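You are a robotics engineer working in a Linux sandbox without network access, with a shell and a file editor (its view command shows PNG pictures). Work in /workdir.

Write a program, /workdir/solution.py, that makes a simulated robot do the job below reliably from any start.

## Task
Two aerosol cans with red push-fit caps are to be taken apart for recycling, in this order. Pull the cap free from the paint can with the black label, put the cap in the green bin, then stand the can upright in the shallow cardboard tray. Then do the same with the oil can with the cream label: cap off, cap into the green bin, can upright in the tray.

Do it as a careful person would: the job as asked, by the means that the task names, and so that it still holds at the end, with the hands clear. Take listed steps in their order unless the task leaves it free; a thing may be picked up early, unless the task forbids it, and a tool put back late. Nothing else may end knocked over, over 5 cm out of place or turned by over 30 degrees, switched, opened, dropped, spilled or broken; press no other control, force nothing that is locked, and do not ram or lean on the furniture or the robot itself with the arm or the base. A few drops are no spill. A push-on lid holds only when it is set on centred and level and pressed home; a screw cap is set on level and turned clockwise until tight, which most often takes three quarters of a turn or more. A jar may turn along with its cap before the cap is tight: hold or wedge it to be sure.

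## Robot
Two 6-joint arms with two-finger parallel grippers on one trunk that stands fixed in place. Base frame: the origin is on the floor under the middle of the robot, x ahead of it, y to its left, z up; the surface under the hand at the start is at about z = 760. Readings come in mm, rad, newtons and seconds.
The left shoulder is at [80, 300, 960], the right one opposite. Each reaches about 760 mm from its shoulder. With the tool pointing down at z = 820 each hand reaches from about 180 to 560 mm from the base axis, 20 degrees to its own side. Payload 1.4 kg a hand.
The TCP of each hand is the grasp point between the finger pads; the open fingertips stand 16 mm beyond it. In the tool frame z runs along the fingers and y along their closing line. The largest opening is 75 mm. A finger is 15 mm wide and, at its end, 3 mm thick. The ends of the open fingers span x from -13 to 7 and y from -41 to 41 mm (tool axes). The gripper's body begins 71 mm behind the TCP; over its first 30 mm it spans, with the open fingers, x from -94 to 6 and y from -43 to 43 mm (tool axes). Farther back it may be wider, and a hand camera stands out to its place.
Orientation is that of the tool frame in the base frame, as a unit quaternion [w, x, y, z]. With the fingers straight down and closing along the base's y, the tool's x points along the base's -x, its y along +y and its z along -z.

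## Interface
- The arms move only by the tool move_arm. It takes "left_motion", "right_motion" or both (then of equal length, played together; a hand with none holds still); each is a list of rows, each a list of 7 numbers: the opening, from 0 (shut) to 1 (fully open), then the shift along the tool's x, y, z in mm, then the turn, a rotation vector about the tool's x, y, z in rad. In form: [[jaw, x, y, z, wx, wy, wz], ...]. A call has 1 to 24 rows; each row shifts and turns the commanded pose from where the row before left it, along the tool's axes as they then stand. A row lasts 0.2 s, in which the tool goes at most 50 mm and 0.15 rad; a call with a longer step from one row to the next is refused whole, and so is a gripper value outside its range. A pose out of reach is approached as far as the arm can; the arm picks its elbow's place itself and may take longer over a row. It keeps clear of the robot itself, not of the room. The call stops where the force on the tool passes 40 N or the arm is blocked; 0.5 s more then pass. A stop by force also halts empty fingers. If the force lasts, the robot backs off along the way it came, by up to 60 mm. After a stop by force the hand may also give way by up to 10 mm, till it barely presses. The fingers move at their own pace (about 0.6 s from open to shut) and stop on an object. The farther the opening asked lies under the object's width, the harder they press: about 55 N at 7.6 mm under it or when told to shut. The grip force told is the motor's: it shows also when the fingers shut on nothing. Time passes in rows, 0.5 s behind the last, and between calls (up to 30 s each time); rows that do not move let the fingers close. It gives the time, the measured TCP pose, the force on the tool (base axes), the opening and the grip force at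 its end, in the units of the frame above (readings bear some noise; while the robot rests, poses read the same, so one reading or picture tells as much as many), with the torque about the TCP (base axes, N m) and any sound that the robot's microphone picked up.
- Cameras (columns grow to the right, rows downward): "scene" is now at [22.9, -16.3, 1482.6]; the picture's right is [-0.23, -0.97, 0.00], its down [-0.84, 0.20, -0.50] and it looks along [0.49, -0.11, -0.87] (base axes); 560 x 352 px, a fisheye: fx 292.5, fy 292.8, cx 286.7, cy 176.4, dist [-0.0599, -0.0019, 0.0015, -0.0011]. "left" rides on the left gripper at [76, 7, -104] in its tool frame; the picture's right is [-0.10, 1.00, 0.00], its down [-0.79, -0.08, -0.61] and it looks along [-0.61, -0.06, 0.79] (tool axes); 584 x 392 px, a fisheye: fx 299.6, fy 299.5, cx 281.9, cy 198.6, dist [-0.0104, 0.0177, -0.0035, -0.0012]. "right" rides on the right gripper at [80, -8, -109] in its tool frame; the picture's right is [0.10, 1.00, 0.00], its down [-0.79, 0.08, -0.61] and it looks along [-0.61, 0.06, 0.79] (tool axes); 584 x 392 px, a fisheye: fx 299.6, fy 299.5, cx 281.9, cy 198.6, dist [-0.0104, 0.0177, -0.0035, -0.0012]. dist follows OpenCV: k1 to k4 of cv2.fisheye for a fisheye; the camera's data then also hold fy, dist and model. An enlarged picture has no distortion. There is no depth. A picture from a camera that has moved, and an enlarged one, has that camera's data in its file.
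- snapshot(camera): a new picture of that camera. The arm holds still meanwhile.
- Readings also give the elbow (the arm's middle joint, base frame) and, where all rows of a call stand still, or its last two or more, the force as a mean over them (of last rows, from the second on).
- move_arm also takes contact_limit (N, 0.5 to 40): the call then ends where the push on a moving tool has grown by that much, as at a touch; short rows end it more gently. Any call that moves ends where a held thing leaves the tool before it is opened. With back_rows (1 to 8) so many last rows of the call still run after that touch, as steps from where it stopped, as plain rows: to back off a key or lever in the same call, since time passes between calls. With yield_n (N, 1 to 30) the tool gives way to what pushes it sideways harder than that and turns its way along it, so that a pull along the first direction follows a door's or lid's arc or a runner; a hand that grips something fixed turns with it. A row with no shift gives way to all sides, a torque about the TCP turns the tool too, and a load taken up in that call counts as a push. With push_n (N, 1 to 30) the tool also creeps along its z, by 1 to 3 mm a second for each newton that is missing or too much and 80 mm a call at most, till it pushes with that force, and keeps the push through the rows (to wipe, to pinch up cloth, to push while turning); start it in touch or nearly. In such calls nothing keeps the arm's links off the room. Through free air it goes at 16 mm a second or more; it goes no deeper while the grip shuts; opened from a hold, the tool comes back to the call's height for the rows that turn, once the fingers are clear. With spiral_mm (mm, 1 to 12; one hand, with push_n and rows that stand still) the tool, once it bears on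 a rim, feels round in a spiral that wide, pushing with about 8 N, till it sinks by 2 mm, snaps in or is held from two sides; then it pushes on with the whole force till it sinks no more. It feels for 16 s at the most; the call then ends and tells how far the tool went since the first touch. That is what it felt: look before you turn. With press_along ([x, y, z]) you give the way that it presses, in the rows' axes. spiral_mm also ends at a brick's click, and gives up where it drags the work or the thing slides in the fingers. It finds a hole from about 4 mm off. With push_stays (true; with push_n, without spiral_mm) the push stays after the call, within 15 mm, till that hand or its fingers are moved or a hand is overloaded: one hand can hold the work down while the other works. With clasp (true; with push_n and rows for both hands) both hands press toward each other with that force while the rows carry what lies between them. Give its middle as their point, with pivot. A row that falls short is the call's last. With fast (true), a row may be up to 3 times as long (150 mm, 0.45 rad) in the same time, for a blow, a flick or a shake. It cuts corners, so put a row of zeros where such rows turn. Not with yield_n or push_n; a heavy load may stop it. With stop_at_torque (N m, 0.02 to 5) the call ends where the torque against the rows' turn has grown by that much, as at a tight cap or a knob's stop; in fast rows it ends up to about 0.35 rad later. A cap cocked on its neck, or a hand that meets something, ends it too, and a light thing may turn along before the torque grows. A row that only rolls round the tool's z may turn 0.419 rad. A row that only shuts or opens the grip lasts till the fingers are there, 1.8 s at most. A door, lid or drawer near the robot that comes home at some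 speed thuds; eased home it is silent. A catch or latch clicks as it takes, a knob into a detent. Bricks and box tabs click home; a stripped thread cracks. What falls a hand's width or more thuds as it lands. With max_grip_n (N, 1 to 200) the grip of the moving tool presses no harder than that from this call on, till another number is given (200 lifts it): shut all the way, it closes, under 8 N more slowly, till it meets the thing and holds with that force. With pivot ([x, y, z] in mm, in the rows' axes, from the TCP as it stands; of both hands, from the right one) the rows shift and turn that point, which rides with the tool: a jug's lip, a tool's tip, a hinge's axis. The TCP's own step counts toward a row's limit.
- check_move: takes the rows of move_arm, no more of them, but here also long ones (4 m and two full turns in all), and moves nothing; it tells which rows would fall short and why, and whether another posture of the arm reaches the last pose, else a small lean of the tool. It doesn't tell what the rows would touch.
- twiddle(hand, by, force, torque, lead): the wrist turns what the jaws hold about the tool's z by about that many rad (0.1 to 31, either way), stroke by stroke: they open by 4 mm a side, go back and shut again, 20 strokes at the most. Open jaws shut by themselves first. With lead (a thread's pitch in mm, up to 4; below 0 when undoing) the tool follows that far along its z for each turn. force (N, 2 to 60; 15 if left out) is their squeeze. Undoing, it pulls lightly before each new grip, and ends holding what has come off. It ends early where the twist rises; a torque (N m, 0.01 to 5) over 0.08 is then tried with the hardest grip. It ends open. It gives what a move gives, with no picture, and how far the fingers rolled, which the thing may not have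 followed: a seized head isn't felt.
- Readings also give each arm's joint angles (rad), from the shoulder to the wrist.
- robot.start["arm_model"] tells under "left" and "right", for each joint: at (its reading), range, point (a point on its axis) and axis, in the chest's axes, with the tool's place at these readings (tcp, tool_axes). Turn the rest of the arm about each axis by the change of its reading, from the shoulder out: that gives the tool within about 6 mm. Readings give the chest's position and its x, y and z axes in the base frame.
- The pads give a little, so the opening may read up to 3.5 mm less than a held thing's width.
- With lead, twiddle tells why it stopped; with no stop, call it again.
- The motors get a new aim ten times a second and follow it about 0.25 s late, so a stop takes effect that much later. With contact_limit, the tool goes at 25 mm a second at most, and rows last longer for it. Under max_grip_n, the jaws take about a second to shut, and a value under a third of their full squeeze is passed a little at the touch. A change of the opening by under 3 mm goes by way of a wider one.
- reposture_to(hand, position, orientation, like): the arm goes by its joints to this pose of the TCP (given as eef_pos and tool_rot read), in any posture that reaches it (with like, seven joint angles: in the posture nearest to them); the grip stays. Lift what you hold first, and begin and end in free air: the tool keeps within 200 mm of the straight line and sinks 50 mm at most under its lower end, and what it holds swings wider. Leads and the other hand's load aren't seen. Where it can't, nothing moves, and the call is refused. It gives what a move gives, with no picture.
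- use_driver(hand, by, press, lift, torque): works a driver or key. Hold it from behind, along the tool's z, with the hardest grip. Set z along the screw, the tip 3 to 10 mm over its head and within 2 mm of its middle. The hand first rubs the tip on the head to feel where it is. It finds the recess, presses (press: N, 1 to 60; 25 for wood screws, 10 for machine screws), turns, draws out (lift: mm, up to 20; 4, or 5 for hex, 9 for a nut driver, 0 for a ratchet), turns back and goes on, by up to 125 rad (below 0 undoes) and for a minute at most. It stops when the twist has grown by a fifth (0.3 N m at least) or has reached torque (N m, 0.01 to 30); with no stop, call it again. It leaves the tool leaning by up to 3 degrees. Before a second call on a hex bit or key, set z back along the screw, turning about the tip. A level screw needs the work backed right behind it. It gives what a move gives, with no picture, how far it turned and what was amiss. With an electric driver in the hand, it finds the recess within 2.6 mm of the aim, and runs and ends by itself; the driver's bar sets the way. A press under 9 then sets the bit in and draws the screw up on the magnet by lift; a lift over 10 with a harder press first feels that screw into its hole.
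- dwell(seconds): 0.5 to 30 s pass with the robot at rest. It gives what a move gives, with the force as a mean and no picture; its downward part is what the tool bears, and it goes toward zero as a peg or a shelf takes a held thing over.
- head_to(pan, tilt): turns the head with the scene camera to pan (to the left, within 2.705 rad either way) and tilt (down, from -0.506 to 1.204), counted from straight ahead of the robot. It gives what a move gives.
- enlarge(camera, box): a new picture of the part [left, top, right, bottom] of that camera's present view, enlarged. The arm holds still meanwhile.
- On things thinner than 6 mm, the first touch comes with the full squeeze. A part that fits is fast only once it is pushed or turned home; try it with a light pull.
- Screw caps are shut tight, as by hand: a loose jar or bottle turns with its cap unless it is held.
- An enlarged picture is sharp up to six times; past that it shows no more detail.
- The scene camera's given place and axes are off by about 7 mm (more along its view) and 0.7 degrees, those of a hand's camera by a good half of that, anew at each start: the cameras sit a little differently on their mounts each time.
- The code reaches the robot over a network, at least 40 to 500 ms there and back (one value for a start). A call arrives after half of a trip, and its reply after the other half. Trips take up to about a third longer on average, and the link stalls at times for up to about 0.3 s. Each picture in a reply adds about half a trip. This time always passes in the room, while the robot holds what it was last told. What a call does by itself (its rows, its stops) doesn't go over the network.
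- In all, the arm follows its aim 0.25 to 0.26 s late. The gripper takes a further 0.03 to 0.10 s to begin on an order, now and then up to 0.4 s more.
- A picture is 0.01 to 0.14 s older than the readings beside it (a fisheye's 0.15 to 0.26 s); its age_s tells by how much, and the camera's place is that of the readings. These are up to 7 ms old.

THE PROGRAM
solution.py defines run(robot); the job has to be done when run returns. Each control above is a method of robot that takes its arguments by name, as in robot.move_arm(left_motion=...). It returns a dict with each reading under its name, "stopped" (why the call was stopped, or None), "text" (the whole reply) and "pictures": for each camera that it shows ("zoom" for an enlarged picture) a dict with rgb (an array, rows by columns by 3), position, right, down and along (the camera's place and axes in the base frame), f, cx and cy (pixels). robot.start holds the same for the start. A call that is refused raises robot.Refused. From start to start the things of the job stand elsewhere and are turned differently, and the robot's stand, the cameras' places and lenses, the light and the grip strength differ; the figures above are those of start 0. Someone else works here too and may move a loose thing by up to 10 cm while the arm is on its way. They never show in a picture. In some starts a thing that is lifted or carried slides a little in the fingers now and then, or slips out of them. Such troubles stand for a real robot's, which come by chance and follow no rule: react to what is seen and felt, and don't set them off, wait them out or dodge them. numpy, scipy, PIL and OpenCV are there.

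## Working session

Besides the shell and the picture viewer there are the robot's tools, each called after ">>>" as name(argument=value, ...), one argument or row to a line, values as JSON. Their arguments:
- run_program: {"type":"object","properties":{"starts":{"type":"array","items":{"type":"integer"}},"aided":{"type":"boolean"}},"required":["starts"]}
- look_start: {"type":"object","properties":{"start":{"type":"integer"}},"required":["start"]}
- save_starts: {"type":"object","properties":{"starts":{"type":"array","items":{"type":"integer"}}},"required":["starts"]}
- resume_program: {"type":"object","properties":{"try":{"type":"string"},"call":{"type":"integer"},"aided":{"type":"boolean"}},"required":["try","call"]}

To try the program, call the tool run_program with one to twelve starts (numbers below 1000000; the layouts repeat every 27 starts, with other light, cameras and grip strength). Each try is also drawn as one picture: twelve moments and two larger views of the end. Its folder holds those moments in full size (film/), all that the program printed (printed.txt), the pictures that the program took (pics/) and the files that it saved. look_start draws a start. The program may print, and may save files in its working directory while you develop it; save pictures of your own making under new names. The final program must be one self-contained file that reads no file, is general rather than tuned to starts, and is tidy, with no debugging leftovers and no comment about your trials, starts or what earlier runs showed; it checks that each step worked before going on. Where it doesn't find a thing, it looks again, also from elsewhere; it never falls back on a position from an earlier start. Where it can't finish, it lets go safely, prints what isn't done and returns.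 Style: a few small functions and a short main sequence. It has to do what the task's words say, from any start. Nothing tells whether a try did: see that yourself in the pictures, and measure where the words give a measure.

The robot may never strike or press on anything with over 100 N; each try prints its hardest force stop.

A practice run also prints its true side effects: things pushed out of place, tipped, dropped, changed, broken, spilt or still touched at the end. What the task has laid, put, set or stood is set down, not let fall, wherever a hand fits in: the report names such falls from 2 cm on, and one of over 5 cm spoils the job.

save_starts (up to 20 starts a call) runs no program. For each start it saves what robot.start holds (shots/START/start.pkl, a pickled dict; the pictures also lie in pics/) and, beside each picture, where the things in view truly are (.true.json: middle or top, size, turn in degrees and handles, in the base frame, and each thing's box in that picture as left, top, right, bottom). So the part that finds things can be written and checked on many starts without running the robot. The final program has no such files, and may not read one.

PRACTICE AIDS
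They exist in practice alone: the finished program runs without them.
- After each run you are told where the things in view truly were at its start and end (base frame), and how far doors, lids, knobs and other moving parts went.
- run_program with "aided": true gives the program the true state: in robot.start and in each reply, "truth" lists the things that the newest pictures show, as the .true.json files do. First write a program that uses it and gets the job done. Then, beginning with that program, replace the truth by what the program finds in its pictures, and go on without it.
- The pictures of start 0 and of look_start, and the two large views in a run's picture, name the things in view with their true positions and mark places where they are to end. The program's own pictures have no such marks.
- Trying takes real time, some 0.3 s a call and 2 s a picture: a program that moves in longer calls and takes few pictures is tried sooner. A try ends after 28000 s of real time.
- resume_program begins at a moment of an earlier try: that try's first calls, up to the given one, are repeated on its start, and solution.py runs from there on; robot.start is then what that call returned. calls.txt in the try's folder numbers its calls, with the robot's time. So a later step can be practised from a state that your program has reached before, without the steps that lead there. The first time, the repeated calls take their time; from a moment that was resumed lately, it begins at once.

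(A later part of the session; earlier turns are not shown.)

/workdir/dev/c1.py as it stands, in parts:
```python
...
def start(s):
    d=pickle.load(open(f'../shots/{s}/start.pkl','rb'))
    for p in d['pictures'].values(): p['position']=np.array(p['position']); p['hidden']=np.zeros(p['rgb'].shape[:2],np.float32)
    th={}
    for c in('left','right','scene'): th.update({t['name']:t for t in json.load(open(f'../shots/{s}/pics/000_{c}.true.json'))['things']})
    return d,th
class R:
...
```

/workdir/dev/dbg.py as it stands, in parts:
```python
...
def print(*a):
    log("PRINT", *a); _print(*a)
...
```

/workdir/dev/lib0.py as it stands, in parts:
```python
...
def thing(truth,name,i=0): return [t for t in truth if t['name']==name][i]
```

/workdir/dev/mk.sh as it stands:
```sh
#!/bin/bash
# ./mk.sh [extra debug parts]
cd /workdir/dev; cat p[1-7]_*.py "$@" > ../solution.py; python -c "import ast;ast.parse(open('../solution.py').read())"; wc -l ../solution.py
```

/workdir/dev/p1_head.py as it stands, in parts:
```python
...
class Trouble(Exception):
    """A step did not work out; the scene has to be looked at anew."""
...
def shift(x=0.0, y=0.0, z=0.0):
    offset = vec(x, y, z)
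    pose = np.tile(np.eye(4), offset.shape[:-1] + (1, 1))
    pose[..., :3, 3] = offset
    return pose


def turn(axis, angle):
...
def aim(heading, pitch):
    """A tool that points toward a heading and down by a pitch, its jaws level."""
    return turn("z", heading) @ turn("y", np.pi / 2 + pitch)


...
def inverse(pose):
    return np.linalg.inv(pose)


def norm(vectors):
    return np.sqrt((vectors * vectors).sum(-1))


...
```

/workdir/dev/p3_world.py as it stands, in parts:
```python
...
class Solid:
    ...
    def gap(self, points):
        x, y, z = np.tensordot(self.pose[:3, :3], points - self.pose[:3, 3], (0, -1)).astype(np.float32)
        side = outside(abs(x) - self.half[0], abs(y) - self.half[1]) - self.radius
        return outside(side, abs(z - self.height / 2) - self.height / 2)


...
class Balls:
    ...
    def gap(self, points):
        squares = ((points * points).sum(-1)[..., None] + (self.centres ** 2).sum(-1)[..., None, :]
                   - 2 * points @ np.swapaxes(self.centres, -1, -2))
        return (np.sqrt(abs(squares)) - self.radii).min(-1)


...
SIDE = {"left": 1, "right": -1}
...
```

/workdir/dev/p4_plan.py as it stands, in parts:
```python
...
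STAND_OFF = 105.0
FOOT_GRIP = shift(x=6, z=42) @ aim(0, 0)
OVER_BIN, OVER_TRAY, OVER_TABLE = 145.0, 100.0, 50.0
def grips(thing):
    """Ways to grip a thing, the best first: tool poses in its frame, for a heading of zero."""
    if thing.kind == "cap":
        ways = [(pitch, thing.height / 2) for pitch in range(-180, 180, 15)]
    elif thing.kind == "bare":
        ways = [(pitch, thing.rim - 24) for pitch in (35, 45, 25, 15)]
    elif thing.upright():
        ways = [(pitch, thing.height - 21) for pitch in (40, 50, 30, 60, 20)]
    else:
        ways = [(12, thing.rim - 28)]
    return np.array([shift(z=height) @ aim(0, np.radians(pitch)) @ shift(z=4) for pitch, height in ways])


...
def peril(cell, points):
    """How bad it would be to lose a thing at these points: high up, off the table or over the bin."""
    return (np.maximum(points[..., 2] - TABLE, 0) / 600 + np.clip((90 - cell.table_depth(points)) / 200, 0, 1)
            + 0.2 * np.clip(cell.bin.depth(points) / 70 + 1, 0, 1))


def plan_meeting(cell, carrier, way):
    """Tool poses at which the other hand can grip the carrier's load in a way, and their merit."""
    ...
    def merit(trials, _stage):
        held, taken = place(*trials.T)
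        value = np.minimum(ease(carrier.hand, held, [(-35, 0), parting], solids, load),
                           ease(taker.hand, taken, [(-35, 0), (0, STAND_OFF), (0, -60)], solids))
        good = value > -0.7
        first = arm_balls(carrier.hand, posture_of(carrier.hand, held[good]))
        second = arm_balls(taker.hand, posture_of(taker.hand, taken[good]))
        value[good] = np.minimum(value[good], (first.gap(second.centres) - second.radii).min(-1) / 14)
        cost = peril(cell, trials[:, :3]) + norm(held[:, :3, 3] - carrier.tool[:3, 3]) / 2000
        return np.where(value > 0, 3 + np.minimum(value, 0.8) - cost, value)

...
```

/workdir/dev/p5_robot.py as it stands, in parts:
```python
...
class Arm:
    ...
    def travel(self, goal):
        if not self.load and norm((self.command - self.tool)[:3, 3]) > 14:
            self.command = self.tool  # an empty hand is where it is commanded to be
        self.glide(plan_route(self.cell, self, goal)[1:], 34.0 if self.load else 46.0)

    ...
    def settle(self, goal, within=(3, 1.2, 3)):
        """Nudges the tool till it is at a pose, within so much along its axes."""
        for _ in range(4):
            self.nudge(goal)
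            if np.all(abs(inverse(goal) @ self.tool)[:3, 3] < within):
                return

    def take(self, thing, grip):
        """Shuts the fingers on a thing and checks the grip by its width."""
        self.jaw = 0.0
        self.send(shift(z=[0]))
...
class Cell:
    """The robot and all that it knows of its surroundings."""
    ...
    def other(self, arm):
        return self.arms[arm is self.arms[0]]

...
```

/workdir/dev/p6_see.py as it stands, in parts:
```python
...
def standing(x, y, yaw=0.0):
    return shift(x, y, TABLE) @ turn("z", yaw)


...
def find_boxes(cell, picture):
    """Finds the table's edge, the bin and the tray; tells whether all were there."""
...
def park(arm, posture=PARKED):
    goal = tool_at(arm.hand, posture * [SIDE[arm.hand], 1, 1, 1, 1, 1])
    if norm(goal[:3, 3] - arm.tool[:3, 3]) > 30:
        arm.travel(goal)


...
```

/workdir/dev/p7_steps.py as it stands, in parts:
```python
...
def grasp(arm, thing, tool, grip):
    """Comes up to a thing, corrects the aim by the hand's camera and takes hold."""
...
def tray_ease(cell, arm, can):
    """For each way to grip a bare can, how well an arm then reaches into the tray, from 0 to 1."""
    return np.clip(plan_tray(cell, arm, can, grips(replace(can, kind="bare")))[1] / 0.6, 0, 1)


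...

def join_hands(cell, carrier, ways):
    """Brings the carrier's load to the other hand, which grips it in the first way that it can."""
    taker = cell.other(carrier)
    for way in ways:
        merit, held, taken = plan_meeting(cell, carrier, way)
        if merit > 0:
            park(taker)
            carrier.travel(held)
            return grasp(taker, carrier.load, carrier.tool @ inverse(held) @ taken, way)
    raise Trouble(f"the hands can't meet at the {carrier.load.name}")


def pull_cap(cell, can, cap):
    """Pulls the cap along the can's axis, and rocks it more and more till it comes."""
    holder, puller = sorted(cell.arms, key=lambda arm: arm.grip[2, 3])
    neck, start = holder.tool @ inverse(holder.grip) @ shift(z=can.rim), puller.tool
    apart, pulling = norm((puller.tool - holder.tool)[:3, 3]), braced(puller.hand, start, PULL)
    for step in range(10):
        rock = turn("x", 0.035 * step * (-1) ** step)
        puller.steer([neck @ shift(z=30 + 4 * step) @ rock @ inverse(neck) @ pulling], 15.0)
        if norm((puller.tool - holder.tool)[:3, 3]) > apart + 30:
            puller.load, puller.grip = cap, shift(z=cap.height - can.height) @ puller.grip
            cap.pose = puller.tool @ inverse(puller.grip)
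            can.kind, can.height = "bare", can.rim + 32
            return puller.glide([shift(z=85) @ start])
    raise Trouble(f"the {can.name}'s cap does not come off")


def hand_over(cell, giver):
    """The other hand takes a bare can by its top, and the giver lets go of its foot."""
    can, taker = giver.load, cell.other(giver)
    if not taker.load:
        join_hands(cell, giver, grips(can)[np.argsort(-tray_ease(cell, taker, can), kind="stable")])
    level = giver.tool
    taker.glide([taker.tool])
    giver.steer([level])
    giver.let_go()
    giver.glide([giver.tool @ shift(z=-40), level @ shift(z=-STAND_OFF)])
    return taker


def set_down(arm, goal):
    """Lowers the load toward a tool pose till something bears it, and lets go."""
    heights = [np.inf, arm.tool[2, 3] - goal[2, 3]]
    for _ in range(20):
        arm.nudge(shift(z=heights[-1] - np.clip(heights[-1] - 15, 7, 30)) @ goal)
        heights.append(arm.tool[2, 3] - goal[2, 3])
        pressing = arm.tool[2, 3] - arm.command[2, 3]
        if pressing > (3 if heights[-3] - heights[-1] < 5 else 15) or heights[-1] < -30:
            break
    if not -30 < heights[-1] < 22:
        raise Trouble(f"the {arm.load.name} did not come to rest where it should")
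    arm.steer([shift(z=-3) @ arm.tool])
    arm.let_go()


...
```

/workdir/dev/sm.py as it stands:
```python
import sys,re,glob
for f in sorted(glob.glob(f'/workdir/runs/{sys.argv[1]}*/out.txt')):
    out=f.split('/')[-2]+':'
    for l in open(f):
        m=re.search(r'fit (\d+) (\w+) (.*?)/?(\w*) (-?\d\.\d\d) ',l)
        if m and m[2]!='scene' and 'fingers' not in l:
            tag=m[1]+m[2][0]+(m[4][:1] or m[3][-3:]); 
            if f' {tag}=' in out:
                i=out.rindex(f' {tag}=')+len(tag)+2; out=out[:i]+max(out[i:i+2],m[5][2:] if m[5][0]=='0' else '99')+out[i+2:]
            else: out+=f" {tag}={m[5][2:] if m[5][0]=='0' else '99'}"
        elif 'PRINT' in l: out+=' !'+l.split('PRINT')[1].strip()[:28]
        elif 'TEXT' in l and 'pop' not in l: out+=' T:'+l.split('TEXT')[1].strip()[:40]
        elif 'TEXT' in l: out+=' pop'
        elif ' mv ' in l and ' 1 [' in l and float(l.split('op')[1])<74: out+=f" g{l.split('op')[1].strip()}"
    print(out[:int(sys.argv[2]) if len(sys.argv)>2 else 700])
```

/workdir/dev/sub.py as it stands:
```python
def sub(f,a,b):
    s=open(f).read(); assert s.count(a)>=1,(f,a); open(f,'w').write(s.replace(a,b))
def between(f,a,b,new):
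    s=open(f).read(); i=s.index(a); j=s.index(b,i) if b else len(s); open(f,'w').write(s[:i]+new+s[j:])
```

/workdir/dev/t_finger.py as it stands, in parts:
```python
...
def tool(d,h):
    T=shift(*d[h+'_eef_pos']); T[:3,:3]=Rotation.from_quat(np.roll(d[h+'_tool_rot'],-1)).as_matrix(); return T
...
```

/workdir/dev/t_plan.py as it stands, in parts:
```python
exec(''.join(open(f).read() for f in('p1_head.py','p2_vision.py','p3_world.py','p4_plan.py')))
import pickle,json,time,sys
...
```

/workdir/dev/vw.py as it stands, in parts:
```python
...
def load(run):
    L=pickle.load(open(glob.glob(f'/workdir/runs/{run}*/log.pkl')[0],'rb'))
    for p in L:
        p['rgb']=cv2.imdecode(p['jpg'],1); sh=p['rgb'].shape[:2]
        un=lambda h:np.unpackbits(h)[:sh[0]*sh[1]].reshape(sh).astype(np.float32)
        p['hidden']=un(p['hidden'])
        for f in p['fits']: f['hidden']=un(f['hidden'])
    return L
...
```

```bash
cd /workdir/dev; python - <<'E'
from sub import *
sub('p4_plan.py','FOOT_GRIP = shift(x=6, z=42) @ aim(0, 0)','FOOT_GRIP = shift(x=4, z=29) @ aim(0, 0)')
sub('p4_plan.py','ways = [(pitch, thing.rim - 24) for pitch in (35, 45, 25, 15)]','ways = [(pitch, thing.rim - 20) for pitch in (35, 45, 25, 15)]')
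sub('p4_plan.py','(first.gap(second.centres) - second.radii).min(-1) / 14)','(first.gap(second.centres) - second.radii).min(-1) / 22)')
between('p7_steps.py','def join_hands','def pull_cap','''def join_hands(cell, carrier, ways, worths=0.0):
    """Brings the carrier's load to the other hand, which grips it in the best of some ways."""
    taker = cell.other(carrier)
    merits, helds, takens = zip(*[plan_meeting(cell, carrier, way) for way in ways])
    if max(merits) <= 0:
        raise Trouble(f"the hands can't meet at the {carrier.load.name}")
    best = np.argmax((np.array(merits) > 0) * (np.array(merits) + worths))
    park(taker)
    carrier.travel(helds[best])
    grasp(taker, carrier.load, carrier.tool @ inverse(helds[best]) @ takens[best], ways[best])


''')
sub('p7_steps.py','join_hands(cell, giver, grips(can)[np.argsort(-tray_ease(cell, taker, can), kind="stable")])','join_hands(cell, giver, grips(can), tray_ease(cell, taker, can))')
sub('p7_steps.py','if not -30 < heights[-1] < 22:','if not -30 < heights[-1] < 38:')
sub('p5_robot.py','''            if np.all(abs(inverse(goal) @ self.tool)[:3, 3] < within):
                return
''','''            if np.all(abs(inverse(goal) @ self.tool)[:3, 3] < within):
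                return
            if not self.load and norm((self.command - self.tool)[:3, 3]) > 23:
                self.command = self.tool
                raise Trouble(f"the {self.hand} hand is held up by something")
''')
E
cat c5.py | head -40; cat c1.py | head -30; cat ds.py
```

```text
from c1 import *
for s in map(int,sys.argv[1:]):
    d,th=start(s); c=Cell(R(d)); p=d['pictures']['scene']; find_boxes(c,p); t=th['small cardboard tray']; c.tray.pose=standing(*t['centre'][:2],np.radians(t['yaw']))
    for (can,_),n in zip(c.jobs,('spray can','penetrating oil can')): can.pose=standing(*th[n]['centre'][:2])
    out=f"{s:2d}"; t0=time.time()
    for (can,cap),a in zip(c.jobs,c.arms[::-1]):
        out+=' |'; home=can.pose
        for g in grips(can)[[0,1,3]]:
            a.load,a.grip=can,g; a.tool=shift(z=50)@home@g
            m=plan_meeting(c,a,FOOT_GRIP); z=(m[1]@inverse(g))[:3,3]
            e=m[0]-3+peril(c,z)+norm(m[1][:3,3]-a.tool[:3,3])/2000 if m[0]>0 else m[0]
            out+=f" m{e:.2f} b{plan_bin(c,a,cap,shift(z=cap.height-can.height)@g)[1]:.2f},"
        a.load=None; can.pose=standing(2000,0); can.kind='bare'; cap.done=True; cap.pose=c.bin.pose@shift(x=55)
    print(out,f'{time.time()-t0:.0f}s',flush=True)
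import sys,json,time,pickle; sys.path.insert(0,'/workdir')
import solution as S
from solution import *
np.set_printoptions(precision=1,suppress=True,linewidth=200)
def start(s):
    d=pickle.load(open(f'../shots/{s}/start.pkl','rb'))
    for p in d['pictures'].values(): p['position']=np.array(p['position']); p['hidden']=np.zeros(p['rgb'].shape[:2],np.float32)
    th={}
    for c in('left','right','scene'): th.update({t['name']:t for t in json.load(open(f'../shots/{s}/pics/000_{c}.true.json'))['things']})
    return d,th
class R:
    def __init__(s,d): s.start=d
if __name__=='__main__':
  F=[]; _f=S.fit
  def spy(*a): r=_f(*a); F.append(r); return r
  S.fit=spy
  for s in range(int(sys.argv[1]),27,2):
    d,th=start(s); c=Cell(R(d)); out=f'{s:2d}'; t0=time.time()
    for a in c.arms:
        r=[_f(d['pictures'][a.hand],'dark',finger_outline,lambda x,y,z:a.tool@shift(-x,-y,-z),scatter(0,[3.5,2.5,4],600),1.5) for _ in range(2)]
        out+=f" {r[0][0]:.2f}{r[0][2].round()}d{abs(r[0][2]-r[1][2]).max():.0f}"
    p=d['pictures']['scene']; F.clear(); t0=time.time(); find_boxes(c,p); t1=time.time()
    for box,n,fs,m in((c.bin,'parts bin',F[:8],360),(c.tray,'small cardboard tray',F[8:],90)):
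        fs=sorted(fs,key=lambda r:-r[0]); t=th.get(n); b=fs[0]
        sec=[f[0] for f in fs if norm(f[2][:2]-b[2][:2])>25 or abs((np.degrees(f[2][2]-b[2][2])+m/2)%m-m/2)>15]
        out+=f" | {b[0]:.2f}/{max(sec+[0]):.2f}"
        if t: out+=f" {(b[2][:2]-t['centre'][:2]).round()} {(np.degrees(b[2][2])-t['yaw']+m/2)%m-m/2:.0f}"
    for (can,_),n in zip(c.jobs,('spray can','penetrating oil can')):
        F.clear(); ok=find_thing(c,p,can,True); fs=sorted(F,key=lambda r:-r[0]); g=[f[0] for f in fs if norm(f[2][:2]-th[n]['centre'][:2])<40]; b=[f[0] for f in fs if norm(f[2][:2]-th[n]['centre'][:2])>=40]
        out+=f" | {max(g+[0]):.2f}/{max(b+[0]):.2f}"
import sys; sys.path.insert(0,'/workdir')
from vw import *
import solution as S
from solution import *
np.set_printoptions(precision=1,suppress=True,linewidth=200)
def thing_of(name):
    n,k=name.split('/')
    rim,h,b={'paint can':(147,199,True),'oil can':(130,176,False),"paint can's cap":(46,51,True),"oil can's cap":(41,46,True)}[n]
    return Thing(n,k,rim,rim+32 if k=='bare' else h,b)
def sights(runs):
    for run in runs:
        for i,p in enumerate(load(run)):
            for f in p['fits']:
                if p['camera']!='scene' and 'can' in f['name']:
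                    p['hidden']=f['hidden']; yield run,i,p,f,thing_of(f['name'])
def big(p,th,pose,doubt,gz,reps=6,n=6000):
    def place(x,y,z,a,b): return pose@shift(x,y,z)@tip(np.array([0,0,gz]),a,b)
    sp=np.array([doubt,doubt,.7*doubt,.1,.1])
    return max((fit(p,'red',th.outline,place,scatter(0,sp,n),sp/2,blur=bl) for bl in [3,5,7]*(reps//3)),key=lambda r:r[0])
def crop(p,th,pose,txt,S=1.3,box=(130,0,300)):
    x,y,w=box; im=p['rgb'][y:y+w,x:x+w,::-1]; im=cv2.resize((255*(im/255.)**.8).astype(np.uint8),None,fx=S,fy=S,interpolation=cv2.INTER_CUBIC)
    o=th.outline(p['position'],pose[None])
    for uv in project(p,o[0])[0][o[2][0,:,0]>0]: cv2.circle(im,tuple(np.round(((np.clip(uv,-99,999)-[x,y]+.5)*S-.5)*4).astype(int)),4,(0,255,0),-1,cv2.LINE_AA,2)
    cv2.putText(im,txt,(3,im.shape[0]-6),0,.5,(0,255,255)); return im
```

```bash
cd /workdir/dev; ./mk.sh dbg.py; cat > c8.py <<'E'
from c1 import *
for s in map(int,sys.argv[1:]):
    d,th=start(s); c=Cell(R(d)); p=d['pictures']['scene']; find_boxes(c,p); t=th['small cardboard tray']; c.tray.pose=standing(*t['centre'][:2],np.radians(t['yaw']))
    for (can,cap),n in zip(c.jobs,('spray can','penetrating oil can')): can.pose=standing(2000,0); cap.pose=standing(2000,0)
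    out=f"{s:2d}"; t0=time.time()
    can=c.jobs[1][0]; can.kind='bare'; can.height=162
    for a in c.arms:
        out+=' |'
        a.load,a.grip=can,FOOT_GRIP; a.tool=shift(400,0,930)@turn('z',-SIDE[a.hand]*1.3)@FOOT_GRIP
        for g in grips(can):
            m=plan_meeting(c,a,g); z=(m[1]@inverse(FOOT_GRIP))[:3,3]
            e=m[0]-3+peril(c,z)+norm(m[1][:3,3]-a.tool[:3,3])/2000 if m[0]>0 else m[0]
            sk=np.degrees(np.arctan2(m[1][1,2],m[1][0,2])-np.arctan2(m[2][1,2],m[2][0,2]))%360-180
            out+=f" {m[0]:.2f}/{e:.2f} s{sk:.0f} z{z[2]:.0f},"
        a.load=None
    print(out,f'{time.time()-t0:.0f}s',flush=True)
E
export OMP_NUM_THREADS=1 OPENBLAS_NUM_THREADS=1; python c8.py 6 7 9 & python c8.py 24 3 0; wait
```

```text
1418 ../solution.pyTraceback (most recent call last):
  File "/workdir/dev/c8.py", line 3, in <module>
    d,th=start(s); c=Cell(R(d)); p=d['pictures']['scene']; find_boxes(c,p); t=th['small cardboard tray']; c.tray.pose=standing(*t['centre'][:2],np.radians(t['yaw']))
                                                           ~~~~~~~~~~^^^^^
  File "/workdir/solution.py", line 926, in find_boxes
    return all([find_box(cell, picture, cell.bin, greens[cell.table_depth(greens) > 0]),
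                ~~~~~~~~^^^^^^^^^^^^^^^^^^^^^^^^^^^^^^^^^^^^^^^^^^^^^^^^^^^^^^^^^^^^^^^
  File "/workdir/solution.py", line 907, in find_box
    fits.append(fit(picture, colour, box.outline, standing, seeds, 4))
                ~~~^^^^^^^^^^^^^^^^^^^^^^^^^^^^^^^^^^^^^^^^^^^^^^^^^^
  File "/workdir/solution.py", line 1400, in fit
    picture["fits"].append(dict(name=name, score=score, pose=pose, numbers=numbers, hidden=picture["hidden"] > 0, start=place(*seeds.mean(0)[:, None])[0],
    ~~~~~~~^^^^^^^^
KeyError: 'fits'
Traceback (most recent call last):
  File "/workdir/dev/c8.py", line 3, in <module>
    d,th=start(s); c=Cell(R(d)); p=d['pictures']['scene']; find_boxes(c,p); t=th['small cardboard tray']; c.tray.pose=standing(*t['centre'][:2],np.radians(t['yaw']))
                                                           ~~~~~~~~~~^^^^^
  File "/workdir/solution.py", line 926, in find_boxes
    return all([find_box(cell, picture, cell.bin, greens[cell.table_depth(greens) > 0]),
                ~~~~~~~~^^^^^^^^^^^^^^^^^^^^^^^^^^^^^^^^^^^^^^^^^^^^^^^^^^^^^^^^^^^^^^^
  File "/workdir/solution.py", line 907, in find_box
    fits.append(fit(picture, colour, box.outline, standing, seeds, 4))
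                ~~~^^^^^^^^^^^^^^^^^^^^^^^^^^^^^^^^^^^^^^^^^^^^^^^^^^
  File "/workdir/solution.py", line 1400, in fit
    picture["fits"].append(dict(name=name, score=score, pose=pose, numbers=numbers, hidden=picture["hidden"] > 0, start=place(*seeds.mean(0)[:, None])[0],
    ~~~~~~~^^^^^^^^
KeyError: 'fits'
```

```bash
cd /workdir/dev; ./mk.sh; export OMP_NUM_THREADS=1 OPENBLAS_NUM_THREADS=1; python c8.py 6 7 9 & python c8.py 24 3 0; wait
```

```text
1336 ../solution.py
24 | 3.43/0.75 s40 z929, 3.39/0.70 s41 z925, 3.46/0.78 s36 z915, 3.48/0.80 s34 z924, | 3.37/0.74 s-39 z904, 3.34/0.71 s-43 z907, 3.33/0.72 s-43 z905, 3.36/0.75 s-41 z909, 3s
 6 | 3.26/0.74 s40 z949, 3.17/0.71 s42 z950, 3.31/0.73 s43 z947, 3.44/0.80 s34 z934, | 3.22/0.73 s-41 z994, 3.17/0.62 s-92 z956, 3.20/0.76 s-40 z1023, 3.25/0.80 s-36 z1031, 3s
 3 | 3.42/0.74 s39 z939, 3.42/0.70 s42 z908, 3.49/0.78 s37 z908, 3.49/0.80 s34 z924, | 3.38/0.75 s-40 z906, 3.36/0.71 s-43 z921, 3.41/0.78 s-37 z907, 3.44/0.80 s-34 z919, 3s
 7 | 3.05/0.71 s37 z905, 2.94/0.65 s44 z905, 3.24/0.68 s45 z906, 3.41/0.77 s38 z910, | 3.43/0.75 s-40 z904, 3.40/0.72 s-42 z903, 3.46/0.78 s-38 z906, 3.48/0.80 s-35 z906, 3s
 0 | 3.17/0.74 s40 z967, 3.14/0.70 s41 z949, 3.23/0.78 s37 z950, 3.29/0.80 s36 z953, | 3.15/0.71 s-36 z951, 3.09/0.69 s-43 z917, 3.22/0.78 s-37 z1032, 3.30/0.80 s-36 z952, 3s
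 9 | 3.44/0.75 s40 z909, 3.40/0.70 s43 z922, 3.48/0.78 s37 z905, 3.49/0.80 s35 z922, | 3.35/0.74 s-40 z917, 3.34/0.72 s-42 z912, 3.31/0.78 s-37 z983, 3.42/0.80 s-35 z906, 3s
```

```bash
cd /workdir/dev; ./mk.sh dbg.py
```

```text
1418 ../solution.py
```

>>> run_program(
  starts=[6,7,9,24,13,15,17,19],
  aided=true,
)

```text
start 6: the program ran to its end; ended at 492 s after 213 calls; force stops 0; side effects: none; picture: runs/022_start6/film.png
truly, at the start (base frame, mm): spray can middle [481.0, -251.0, 849.0], turned 77.0 degrees; lid middle [481.0, -251.0, 933.0], turned 77.0 degrees; bin green top [463.0, -54.0, 764.0], turned 167.0 degrees; small cardboard tray middle [797.0, -221.0, 796.0], turned 98.0 degrees; penetrating oil can middle [589.0, 256.0, 841.0], turned 14.0 degrees; lid middle [589.0, 256.0, 913.0], turned 14.0 degrees; parts bin middle [463.0, -54.0, 822.0], turned 167.0 degrees
truly, at the end (base frame, mm): spray can middle [708.0, -338.0, 853.0], turned 84.0 degrees; lid middle [447.0, 8.0, 790.0], turned 32.0 degrees; small cardboard tray middle [797.0, -221.0, 796.0], turned 98.0 degrees; penetrating oil can middle [696.0, -224.0, 845.0], turned -25.0 degrees; lid middle [419.0, -107.0, 787.0], turned 30.0 degrees
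Both caps are in the bin and both cans stand in the tray.

start 7: the program ran to its end; ended at 448 s after 199 calls; force stops 0; side effects: none; picture: runs/022_start7/film.png
truly, at the start (base frame, mm): spray can middle [680.0, 139.0, 849.0], turned -73.0 degrees; lid middle [680.0, 139.0, 933.0], turned -73.0 degrees; bin green top [400.0, 308.0, 764.0], turned 45.0 degrees; small cardboard tray middle [656.0, 536.0, 796.0], turned -57.0 degrees; penetrating oil can middle [206.0, 566.0, 841.0], turned -3.0 degrees; lid middle [206.0, 566.0, 913.0], turned -3.0 degrees; parts bin middle [400.0, 308.0, 822.0], turned 45.0 degrees
truly, at the end (base frame, mm): spray can middle [547.0, 573.0, 853.0], turned -23.0 degrees; lid middle [440.0, 228.0, 803.0], turned -18.0 degrees; small cardboard tray middle [656.0, 536.0, 796.0], turned -57.0 degrees; penetrating oil can middle [637.0, 430.0, 845.0], turned -42.0 degrees; lid middle [367.0, 299.0, 787.0], turned -12.0 degrees
the paint can slipped out of the left hand
Both caps are in the bin and both cans stand in the tray.

start 9: the program ran to its end; ended at 432 s after 188 calls; force stops 0; side effects: none; picture: runs/022_start9/film.png
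truly, at the start (base frame, mm): spray can middle [487.0, -458.0, 849.0], turned 40.0 degrees; lid middle [487.0, -458.0, 933.0], turned 40.0 degrees; bin green top [405.0, -114.0, 764.0], turned 171.0 degrees; small cardboard tray middle [761.0, -85.0, 796.0], turned -88.0 degrees; penetrating oil can middle [387.0, 106.0, 841.0], turned 171.0 degrees; lid middle [387.0, 106.0, 913.0], turned 171.0 degrees; parts bin middle [405.0, -114.0, 822.0], turned 171.0 degrees
truly, at the end (base frame, mm): spray can middle [639.0, -232.0, 853.0], turned 70.0 degrees; lid middle [380.0, -50.0, 790.0], turned 49.0 degrees; bin green top [406.0, -113.0, 764.0], turned 170.0 degrees; small cardboard tray middle [761.0, -85.0, 796.0], turned -88.0 degrees; penetrating oil can middle [652.0, 30.0, 845.0], turned -170.0 degrees; lid middle [365.0, -151.0, 787.0], turned -155.0 degrees
Both caps are in the bin and both cans stand in the tray.

start 24: the program ran to its end; ended at 479 s after 203 calls; force stops 0; side effects: none; picture: runs/022_start24/film.png
truly, at the start (base frame, mm): spray can middle [399.0, -431.0, 849.0], turned -40.0 degrees; lid middle [399.0, -431.0, 933.0], turned -40.0 degrees; bin green top [478.0, -121.0, 764.0], turned 16.0 degrees; small cardboard tray middle [828.0, -173.0, 796.0], turned 170.0 degrees; penetrating oil can middle [550.0, 201.0, 841.0], turned -56.0 degrees; lid middle [550.0, 201.0, 913.0], turned -56.0 degrees; parts bin middle [478.0, -121.0, 822.0], turned 16.0 degrees
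truly, at the end (base frame, mm): spray can middle [706.0, -245.0, 853.0], turned -76.0 degrees; lid middle [422.0, -64.0, 790.0], turned -21.0 degrees; bin green top [476.0, -122.0, 764.0], turned 15.0 degrees; small cardboard tray middle [827.0, -172.0, 796.0], turned 170.0 degrees; penetrating oil can middle [701.0, -17.0, 845.0], turned -41.0 degrees; lid middle [459.0, -177.0, 803.0], turned -34.0 degrees
Both caps are in the bin and both cans stand in the tray.

start 13: the program ran to its end; ended at 471 s after 185 calls; force stops 0; side effects: none; picture: runs/022_start13/film.png
truly, at the start (base frame, mm): spray can middle [414.0, -401.0, 849.0], turned -39.0 degrees; lid middle [414.0, -401.0, 933.0], turned -39.0 degrees; bin green top [435.0, -121.0, 764.0], turned 169.0 degrees; small cardboard tray middle [802.0, -152.0, 796.0], turned -91.0 degrees; penetrating oil can middle [498.0, 199.0, 841.0], turned -100.0 degrees; lid middle [498.0, 199.0, 913.0], turned -100.0 degrees; parts bin middle [435.0, -121.0, 822.0], turned 169.0 degrees
truly, at the end (base frame, mm): spray can middle [705.0, -240.0, 853.0], turned -7.0 degrees; lid middle [416.0, -50.0, 790.0], turned -60.0 degrees; bin green top [437.0, -121.0, 764.0], turned 169.0 degrees; small cardboard tray middle [802.0, -152.0, 796.0], turned -91.0 degrees; penetrating oil can middle [674.0, -23.0, 845.0], turned -89.0 degrees; lid middle [394.0, -156.0, 787.0], turned -76.0 degrees
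Both caps are in the bin and both cans stand in the tray.

start 15: the program ran to its end; ended at 410 s after 182 calls; force stops 0; side effects: none; picture: runs/022_start15/film.png
truly, at the start (base frame, mm): spray can middle [411.0, -249.0, 849.0], turned 47.0 degrees; lid middle [411.0, -249.0, 933.0], turned 47.0 degrees; bin green top [378.0, 50.0, 764.0], turned 0.0 degrees; small cardboard tray middle [706.0, -16.0, 796.0], turned 101.0 degrees; penetrating oil can middle [428.0, 333.0, 841.0], turned -9.0 degrees; lid middle [428.0, 333.0, 913.0], turned -9.0 degrees; parts bin middle [378.0, 50.0, 822.0], turned 0.0 degrees
truly, at the end (base frame, mm): spray can middle [615.0, -134.0, 853.0], turned 6.0 degrees; lid middle [343.0, 115.0, 790.0], turned 32.0 degrees; bin green top [380.0, 52.0, 764.0], turned 0.0 degrees; small cardboard tray middle [706.0, -16.0, 796.0], turned 101.0 degrees; penetrating oil can middle [575.0, 74.0, 845.0], turned -66.0 degrees; lid middle [343.0, 24.0, 787.0], turned -13.0 degrees
Both caps are in the bin and both cans stand in the tray.

start 17: the program ran to its end; ended at 475 s after 180 calls; force stops 0; side effects: none; picture: runs/022_start17/film.png
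truly, at the start (base frame, mm): spray can middle [570.0, -270.0, 849.0], turned -130.0 degrees; lid middle [570.0, -270.0, 933.0], turned -130.0 degrees; bin green top [401.0, -56.0, 764.0], turned 178.0 degrees; small cardboard tray middle [797.0, 54.0, 796.0], turned -162.0 degrees; penetrating oil can middle [356.0, 144.0, 841.0], turned -158.0 degrees; lid middle [356.0, 144.0, 913.0], turned -158.0 degrees; parts bin middle [401.0, -56.0, 822.0], turned 178.0 degrees
truly, at the end (base frame, mm): spray can middle [692.0, -95.0, 853.0], turned -133.0 degrees; lid middle [366.0, -119.0, 790.0], turned -116.0 degrees; small cardboard tray middle [797.0, 54.0, 796.0], turned -162.0 degrees; penetrating oil can middle [696.0, 168.0, 845.0], turned -129.0 degrees; lid middle [366.0, -29.0, 787.0], turned -132.0 degrees
Both caps are in the bin and both cans stand in the tray.

start 19: the program ran to its end; ended at 472 s after 201 calls; force stops 0; side effects: none; picture: runs/022_start19/film.png
truly, at the start (base frame, mm): spray can middle [413.0, -241.0, 849.0], turned 28.0 degrees; lid middle [413.0, -241.0, 933.0], turned 28.0 degrees; bin green top [500.0, 46.0, 764.0], turned 0.0 degrees; small cardboard tray middle [790.0, 46.0, 796.0], turned -90.0 degrees; penetrating oil can middle [550.0, 218.0, 841.0], turned 0.0 degrees; lid middle [550.0, 218.0, 913.0], turned 0.0 degrees; parts bin middle [500.0, 46.0, 822.0], turned 0.0 degrees
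truly, at the end (base frame, mm): spray can middle [664.0, -100.0, 853.0], turned -12.0 degrees; lid middle [477.0, 123.0, 790.0], turned -11.0 degrees; small cardboard tray middle [790.0, 46.0, 796.0], turned -90.0 degrees; penetrating oil can middle [667.0, 162.0, 845.0], turned -62.0 degrees; lid middle [466.0, 24.0, 787.0], turned -33.0 degrees
the tray is not where it was
Both caps are in the bin and both cans stand in the tray.
```

```bash
cd /workdir/dev; python sm.py 022 700; grep -n -B14 -A25 "slipped" ../runs/022_start7/out.txt | cut -c1-200 | grep -v " fit " ; cat ../runs/022_start7/printed.txt
```

```text
022_start13: 1zc=75 2zc=78 3rc=96 4rc=76 g63.8 5lc=58 6lc=52 g64.4 pop 7rbin=86 9rb=60 10rb=62 g63.8 13zb=61 14zc=79 15lc=97 16lc=83 g64.7 17rc=58 18rc=55 g63.8 pop 19lbin=87 21lb=34 22lb=33 g64.4 25zb=61 26zb=37 !Both caps are in the bin and
022_start15: 1zc=76 2zc=78 3rc=94 4rc=73 g64.1 5lc=63 6lc=56 g64.1 pop 7rbin=99 9rb=64 10rb=52 g64.4 13zb=55 14zc=78 15lc=89 16lc=76 17lc=73 g63.0 18rc=42 19rc=41 g64.4 pop 20lbin=99 22lb=47 23lb=38 g64.1 26zb=55 27zb=46 !Both caps are in the bin and
022_start17: 1zc=69 2zc=75 3rc=89 4rc=72 g64.4 5lc=60 6lc=50 g64.7 pop 7rbin=89 9rb=51 10rb=50 g63.6 13zb=37 14zc=75 15lc=87 16lc=81 g64.0 17rc=47 18rc=52 g64.7 pop 19lbin=93 21lb=37 22lb=39 g64.4 25zb=37 26zb=49 !Both caps are in the bin and
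022_start19: 1zc=71 2zc=73 3rc=93 4rc=72 g64.4 5lc=64 6lc=57 g64.0 pop 7rbin=93 9rb=61 10rb=56 g64.4 !the tray is not where it was 13zc=72 16zb=39 17zc=73 18lc=89 19lc=87 g64.0 20rc=45 21rc=44 g64.4 pop 22lbin=97 24lb=44 25lb=37 g64.4 28zb=38 29zb=26 30zb=26 32zb=26 33zb=26 35zb=31 !Both caps are in the bin and
022_start24: 1zc=76 2zc=76 3rc=99 4rc=81 g63.6 5lc=55 6lc=56 g64.4 pop 7rbin=89 9rb=63 10rb=65 g64.0 13zb=46 14zc=76 15lc=82 16lc=82 g63.6 17rc=56 18rc=41 g64.0 pop 19lbin=90 T:["left hand out of reach, approached as  T:["left hand out of reach, approached as  T:["left hand out of reach, approached as  T:["left hand out of reach, approached as  T:["left hand out of reach, approached as  21lb=39 22lb=33 23lb=31 g64.8 26zb=48 27zb=21 28zb=21 30zb=29 !Both caps are in the bin and
022_start6: 1zc=69 2zc=83 3rc=92 4rc=70 g64.1 5lc=56 6lc=52 g64.6 pop 7rbin=99 9rb=57 10rb=51 g64.3 13zb=59 14zc=83 15lc=95 16lc=87 g63.9 17rc=49 18rc=53 19rc=54 g63.8 pop 20lbin=77 22lb=38 23lb=37 g64.8 24rb=43 25rb=49 g64.9 28zb=58 29zb=59 !Both caps are in the bin and
022_start7: 1zc=75 2zc=69 3lc=98 4lc=97 g63.2 T:['stopped in row 11 (left hand): the hel !the paint can slipped out of 6zc=75 7zc=69 8lc=81 9lc=81 g64.1 10rc=57 11rc=39 12rc=42 g64.4 pop 13lbin=99 15lb=51 16lb=60 g64.1 19zb=64 20zc=68 21lc=81 22lc=92 g63.8 23rc=43 24rc=53 g64.1 pop 25lbin=92 27lb=41 28lb=40 g64.1 31zb=63 32zb=56 !Both caps are in the bin and
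022_start9: 1zc=81 2zc=81 3rc=99 4rc=79 g63.6 5lc=56 6lc=48 g64.3 pop 7rbin=99 9rb=62 10rb=50 g63.9 13zb=46 14zc=82 15lc=77 16lc=82 g63.6 17rc=43 18rc=49 g64.4 pop 19lbin=88 21lb=43 22lb=38 g64.6 25zb=46 26zb=49 !Both caps are in the bin and
33-  34.2    mv l 16 [ 373.5  459.  1039.1] off [ 2.2 -0.3  2.5] [ 0.4 -0.6 -0.4] F [-2. -1. -2.] op 75.1
34-  38.0    mv l 16 [584.6 159.8 988.2] off [ 4.  -1.   0.3] [ 0.1 -0.6 -0.1] F [-5.  1. -1.] op 75.1
38-  41.8    mv l 11 [652.9 141.3 972. ] off [ 3.1 -1.2 -2.2] [ 0.2 -0.   0. ] F [-6.  2. -1.] op 75.1
41-  44.1    mv l 5 [668.2 137.5 960.9] off [ 1.9  0.2 -5. ] [0.5 0.6 0.1] F [-6.  1. -2.] op 75.1
42-  45.8    mv l 6 [686.6 133.  948.2] off [ 0.7  0.9 -5.8] [0.4 0.4 0. ] F [-6.  2. -1.] op 75.1
43-  47.3    mv l 1 [686.8 133.4 948.4] off [ 0.5  0.5 -6. ] [ 0.3  0.5 -0. ] F [-5.  1. -0.] op 63.2
44-  50.0    mv l 11 [687.7 133.4 994.1] off [10.4 -3.  49.7] [-1.8 -7.4  0.1] F [-4.  1. -6.] op 63.2
45-  54.5    mv l 13 [ 537.6  134.2 1100.8] off [0. 0. 0.] [0. 0. 0.] F [-1.  0. -0.] op 0.0
46-  54.5    TEXT ['stopped in row 11 (left hand): the held thing left the tool; the commanded pose is now the measured one']
47:  54.5 PRINT the paint can slipped out of the left hand
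48-  56.0 withdraw left
49-  57.2    mv l 1 [ 539.1  134.7 1100.7] off [-1.5 -0.5  0.1] [ 0.1 -0.  -0.2] F [-4.  0. -2.] op 74.8
50-  60.1    mv l 12 [ 472.6  193.3 1252. ] off [-2.3  0.3  1. ] [-0.2 -0.2 -0.8] F [-3. -1. -5.] op 74.8
51-  60.1 withdraw right
52-  61.5    mv r 4 [  66.8 -595.5 1084.7] off [0.  0.4 1.5] [-0.5 -0.  -0. ] F [-1.  2. -2.] op 75.1
53-  61.5 survey
54-  66.2    mv l 16 [ 303.8  458.4 1161.8] off [-2.3  0.6 -0.6] [-0.1 -0.3  0.1] F [1. 1. 1.] op 74.8
55-  70.0    mv l 16 [  65.6  591.9 1089.3] off [ 0.5  3.  -3.1] [-0.2 -0.4  0.1] F [1. 1. 2.] op 74.8
64-  72.1 grasp left paint can [601. 130. 935.]p40 [  3.   0. 175.]p40
65-  81.0    mv l 15 [ 323.5  438.7 1059.2] off [4.4 1.2 3.8] [ 0.2 -1.1 -0.8] F [-2.  1. -1.] op 74.8
66-  84.5    mv l 15 [520.9 154.9 999.3] off [ 2.8 -2.3  3.6] [ 0.1 -0.9 -0.4] F [-2.  1. -1.] op 74.8
69-  88.2    mv l 11 [579.4 135.7 970.8] off [ 1.  -0.2 -2.7] [-0.2 -0.3 -0.5] F [-1.  0.  1.] op 74.8
70-  89.6    mv l 4 [578.6 137.8 965.6] off [-0.  -0.2 -3.7] [-0.   0.2 -0.2] F [-0. -1.  1.] op 74.8
the paint can slipped out of the left hand
Both caps are in the bin and both cans stand in the tray.
```

```bash
cd /workdir/dev; cat vz.py; grep -n -B8 -A3 "tray is not" ../runs/022_start19/out.txt | cut -c1-200; python vz.py 022_start19:16,28,29,35 022_start24:26,27,30 022_start17:25
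```

```text
import sys,cv2,numpy as np
from vw import *
ims=[]
for a in sys.argv[1:]:
    run,idx=a.split(':'); L=load(run)
    ims+=[draw(L[int(i)],i,2) for i in idx.split(',')]
cv2.imwrite('/workdir/pics/a.png',sheet(ims,2,.85))
103- 166.1    mv r 5 [ 428.8 -215.7 1039.2] off [ 8.3 -0.4 17.7] [-0.5 -4.3  0.2] F [-2. -0. -4.] op 64.4
104- 168.0    mv l 6 [ 422.1 -232.5  965.6] off [1.  0.4 1. ] [-0.1 -0.1  0.2] F [-0.  0. -0.] op 64.0
105- 169.1    mv l 1 [ 422.4 -232.1  965.6] off [0.7 0.  1. ] [-0.1 -0.1  0.2] F [-0.  0.  0.] op 74.9
106- 171.5    mv l 9 [ 392.4 -133.2  958.3] off [0.3 1.6 6.5] [-0.9 -0.8  0.2] F [ 3. -4. -2.] op 74.9
107- 177.3    mv l 20 [ 357.3  336.6 1025.9] off [-0.8  1.6  2.5] [-0.1  0.1  0.3] F [ 1. -2. -2.] op 74.9
108- 181.9    mv l 20 [  66.6  595.1 1085.7] off [-0.5 -0.2  0.5] [-0.1  0.2  0.2] F [-0. -1. -2.] op 74.9
109- 187.7    mv r 17 [683.6 -78.3 999.7] off [11.4  5.3 41. ] [ 2.4 -6.6 -0.2] F [-3. -2. -4.] op 64.4
110- 190.1   fit 11 scene tray/ 0.39 [800.6  36.9   0.8]
111: 190.1 PRINT the tray is not where it was
112- 192.4 withdraw left
113- 193.9    mv l 4 [  66.4  595.4 1086.4] off [-0.3 -0.1 -0.1] [ 0.  -0.   0.1] F [ 0. -1. -1.] op 74.9
114- 193.9 withdraw right
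```

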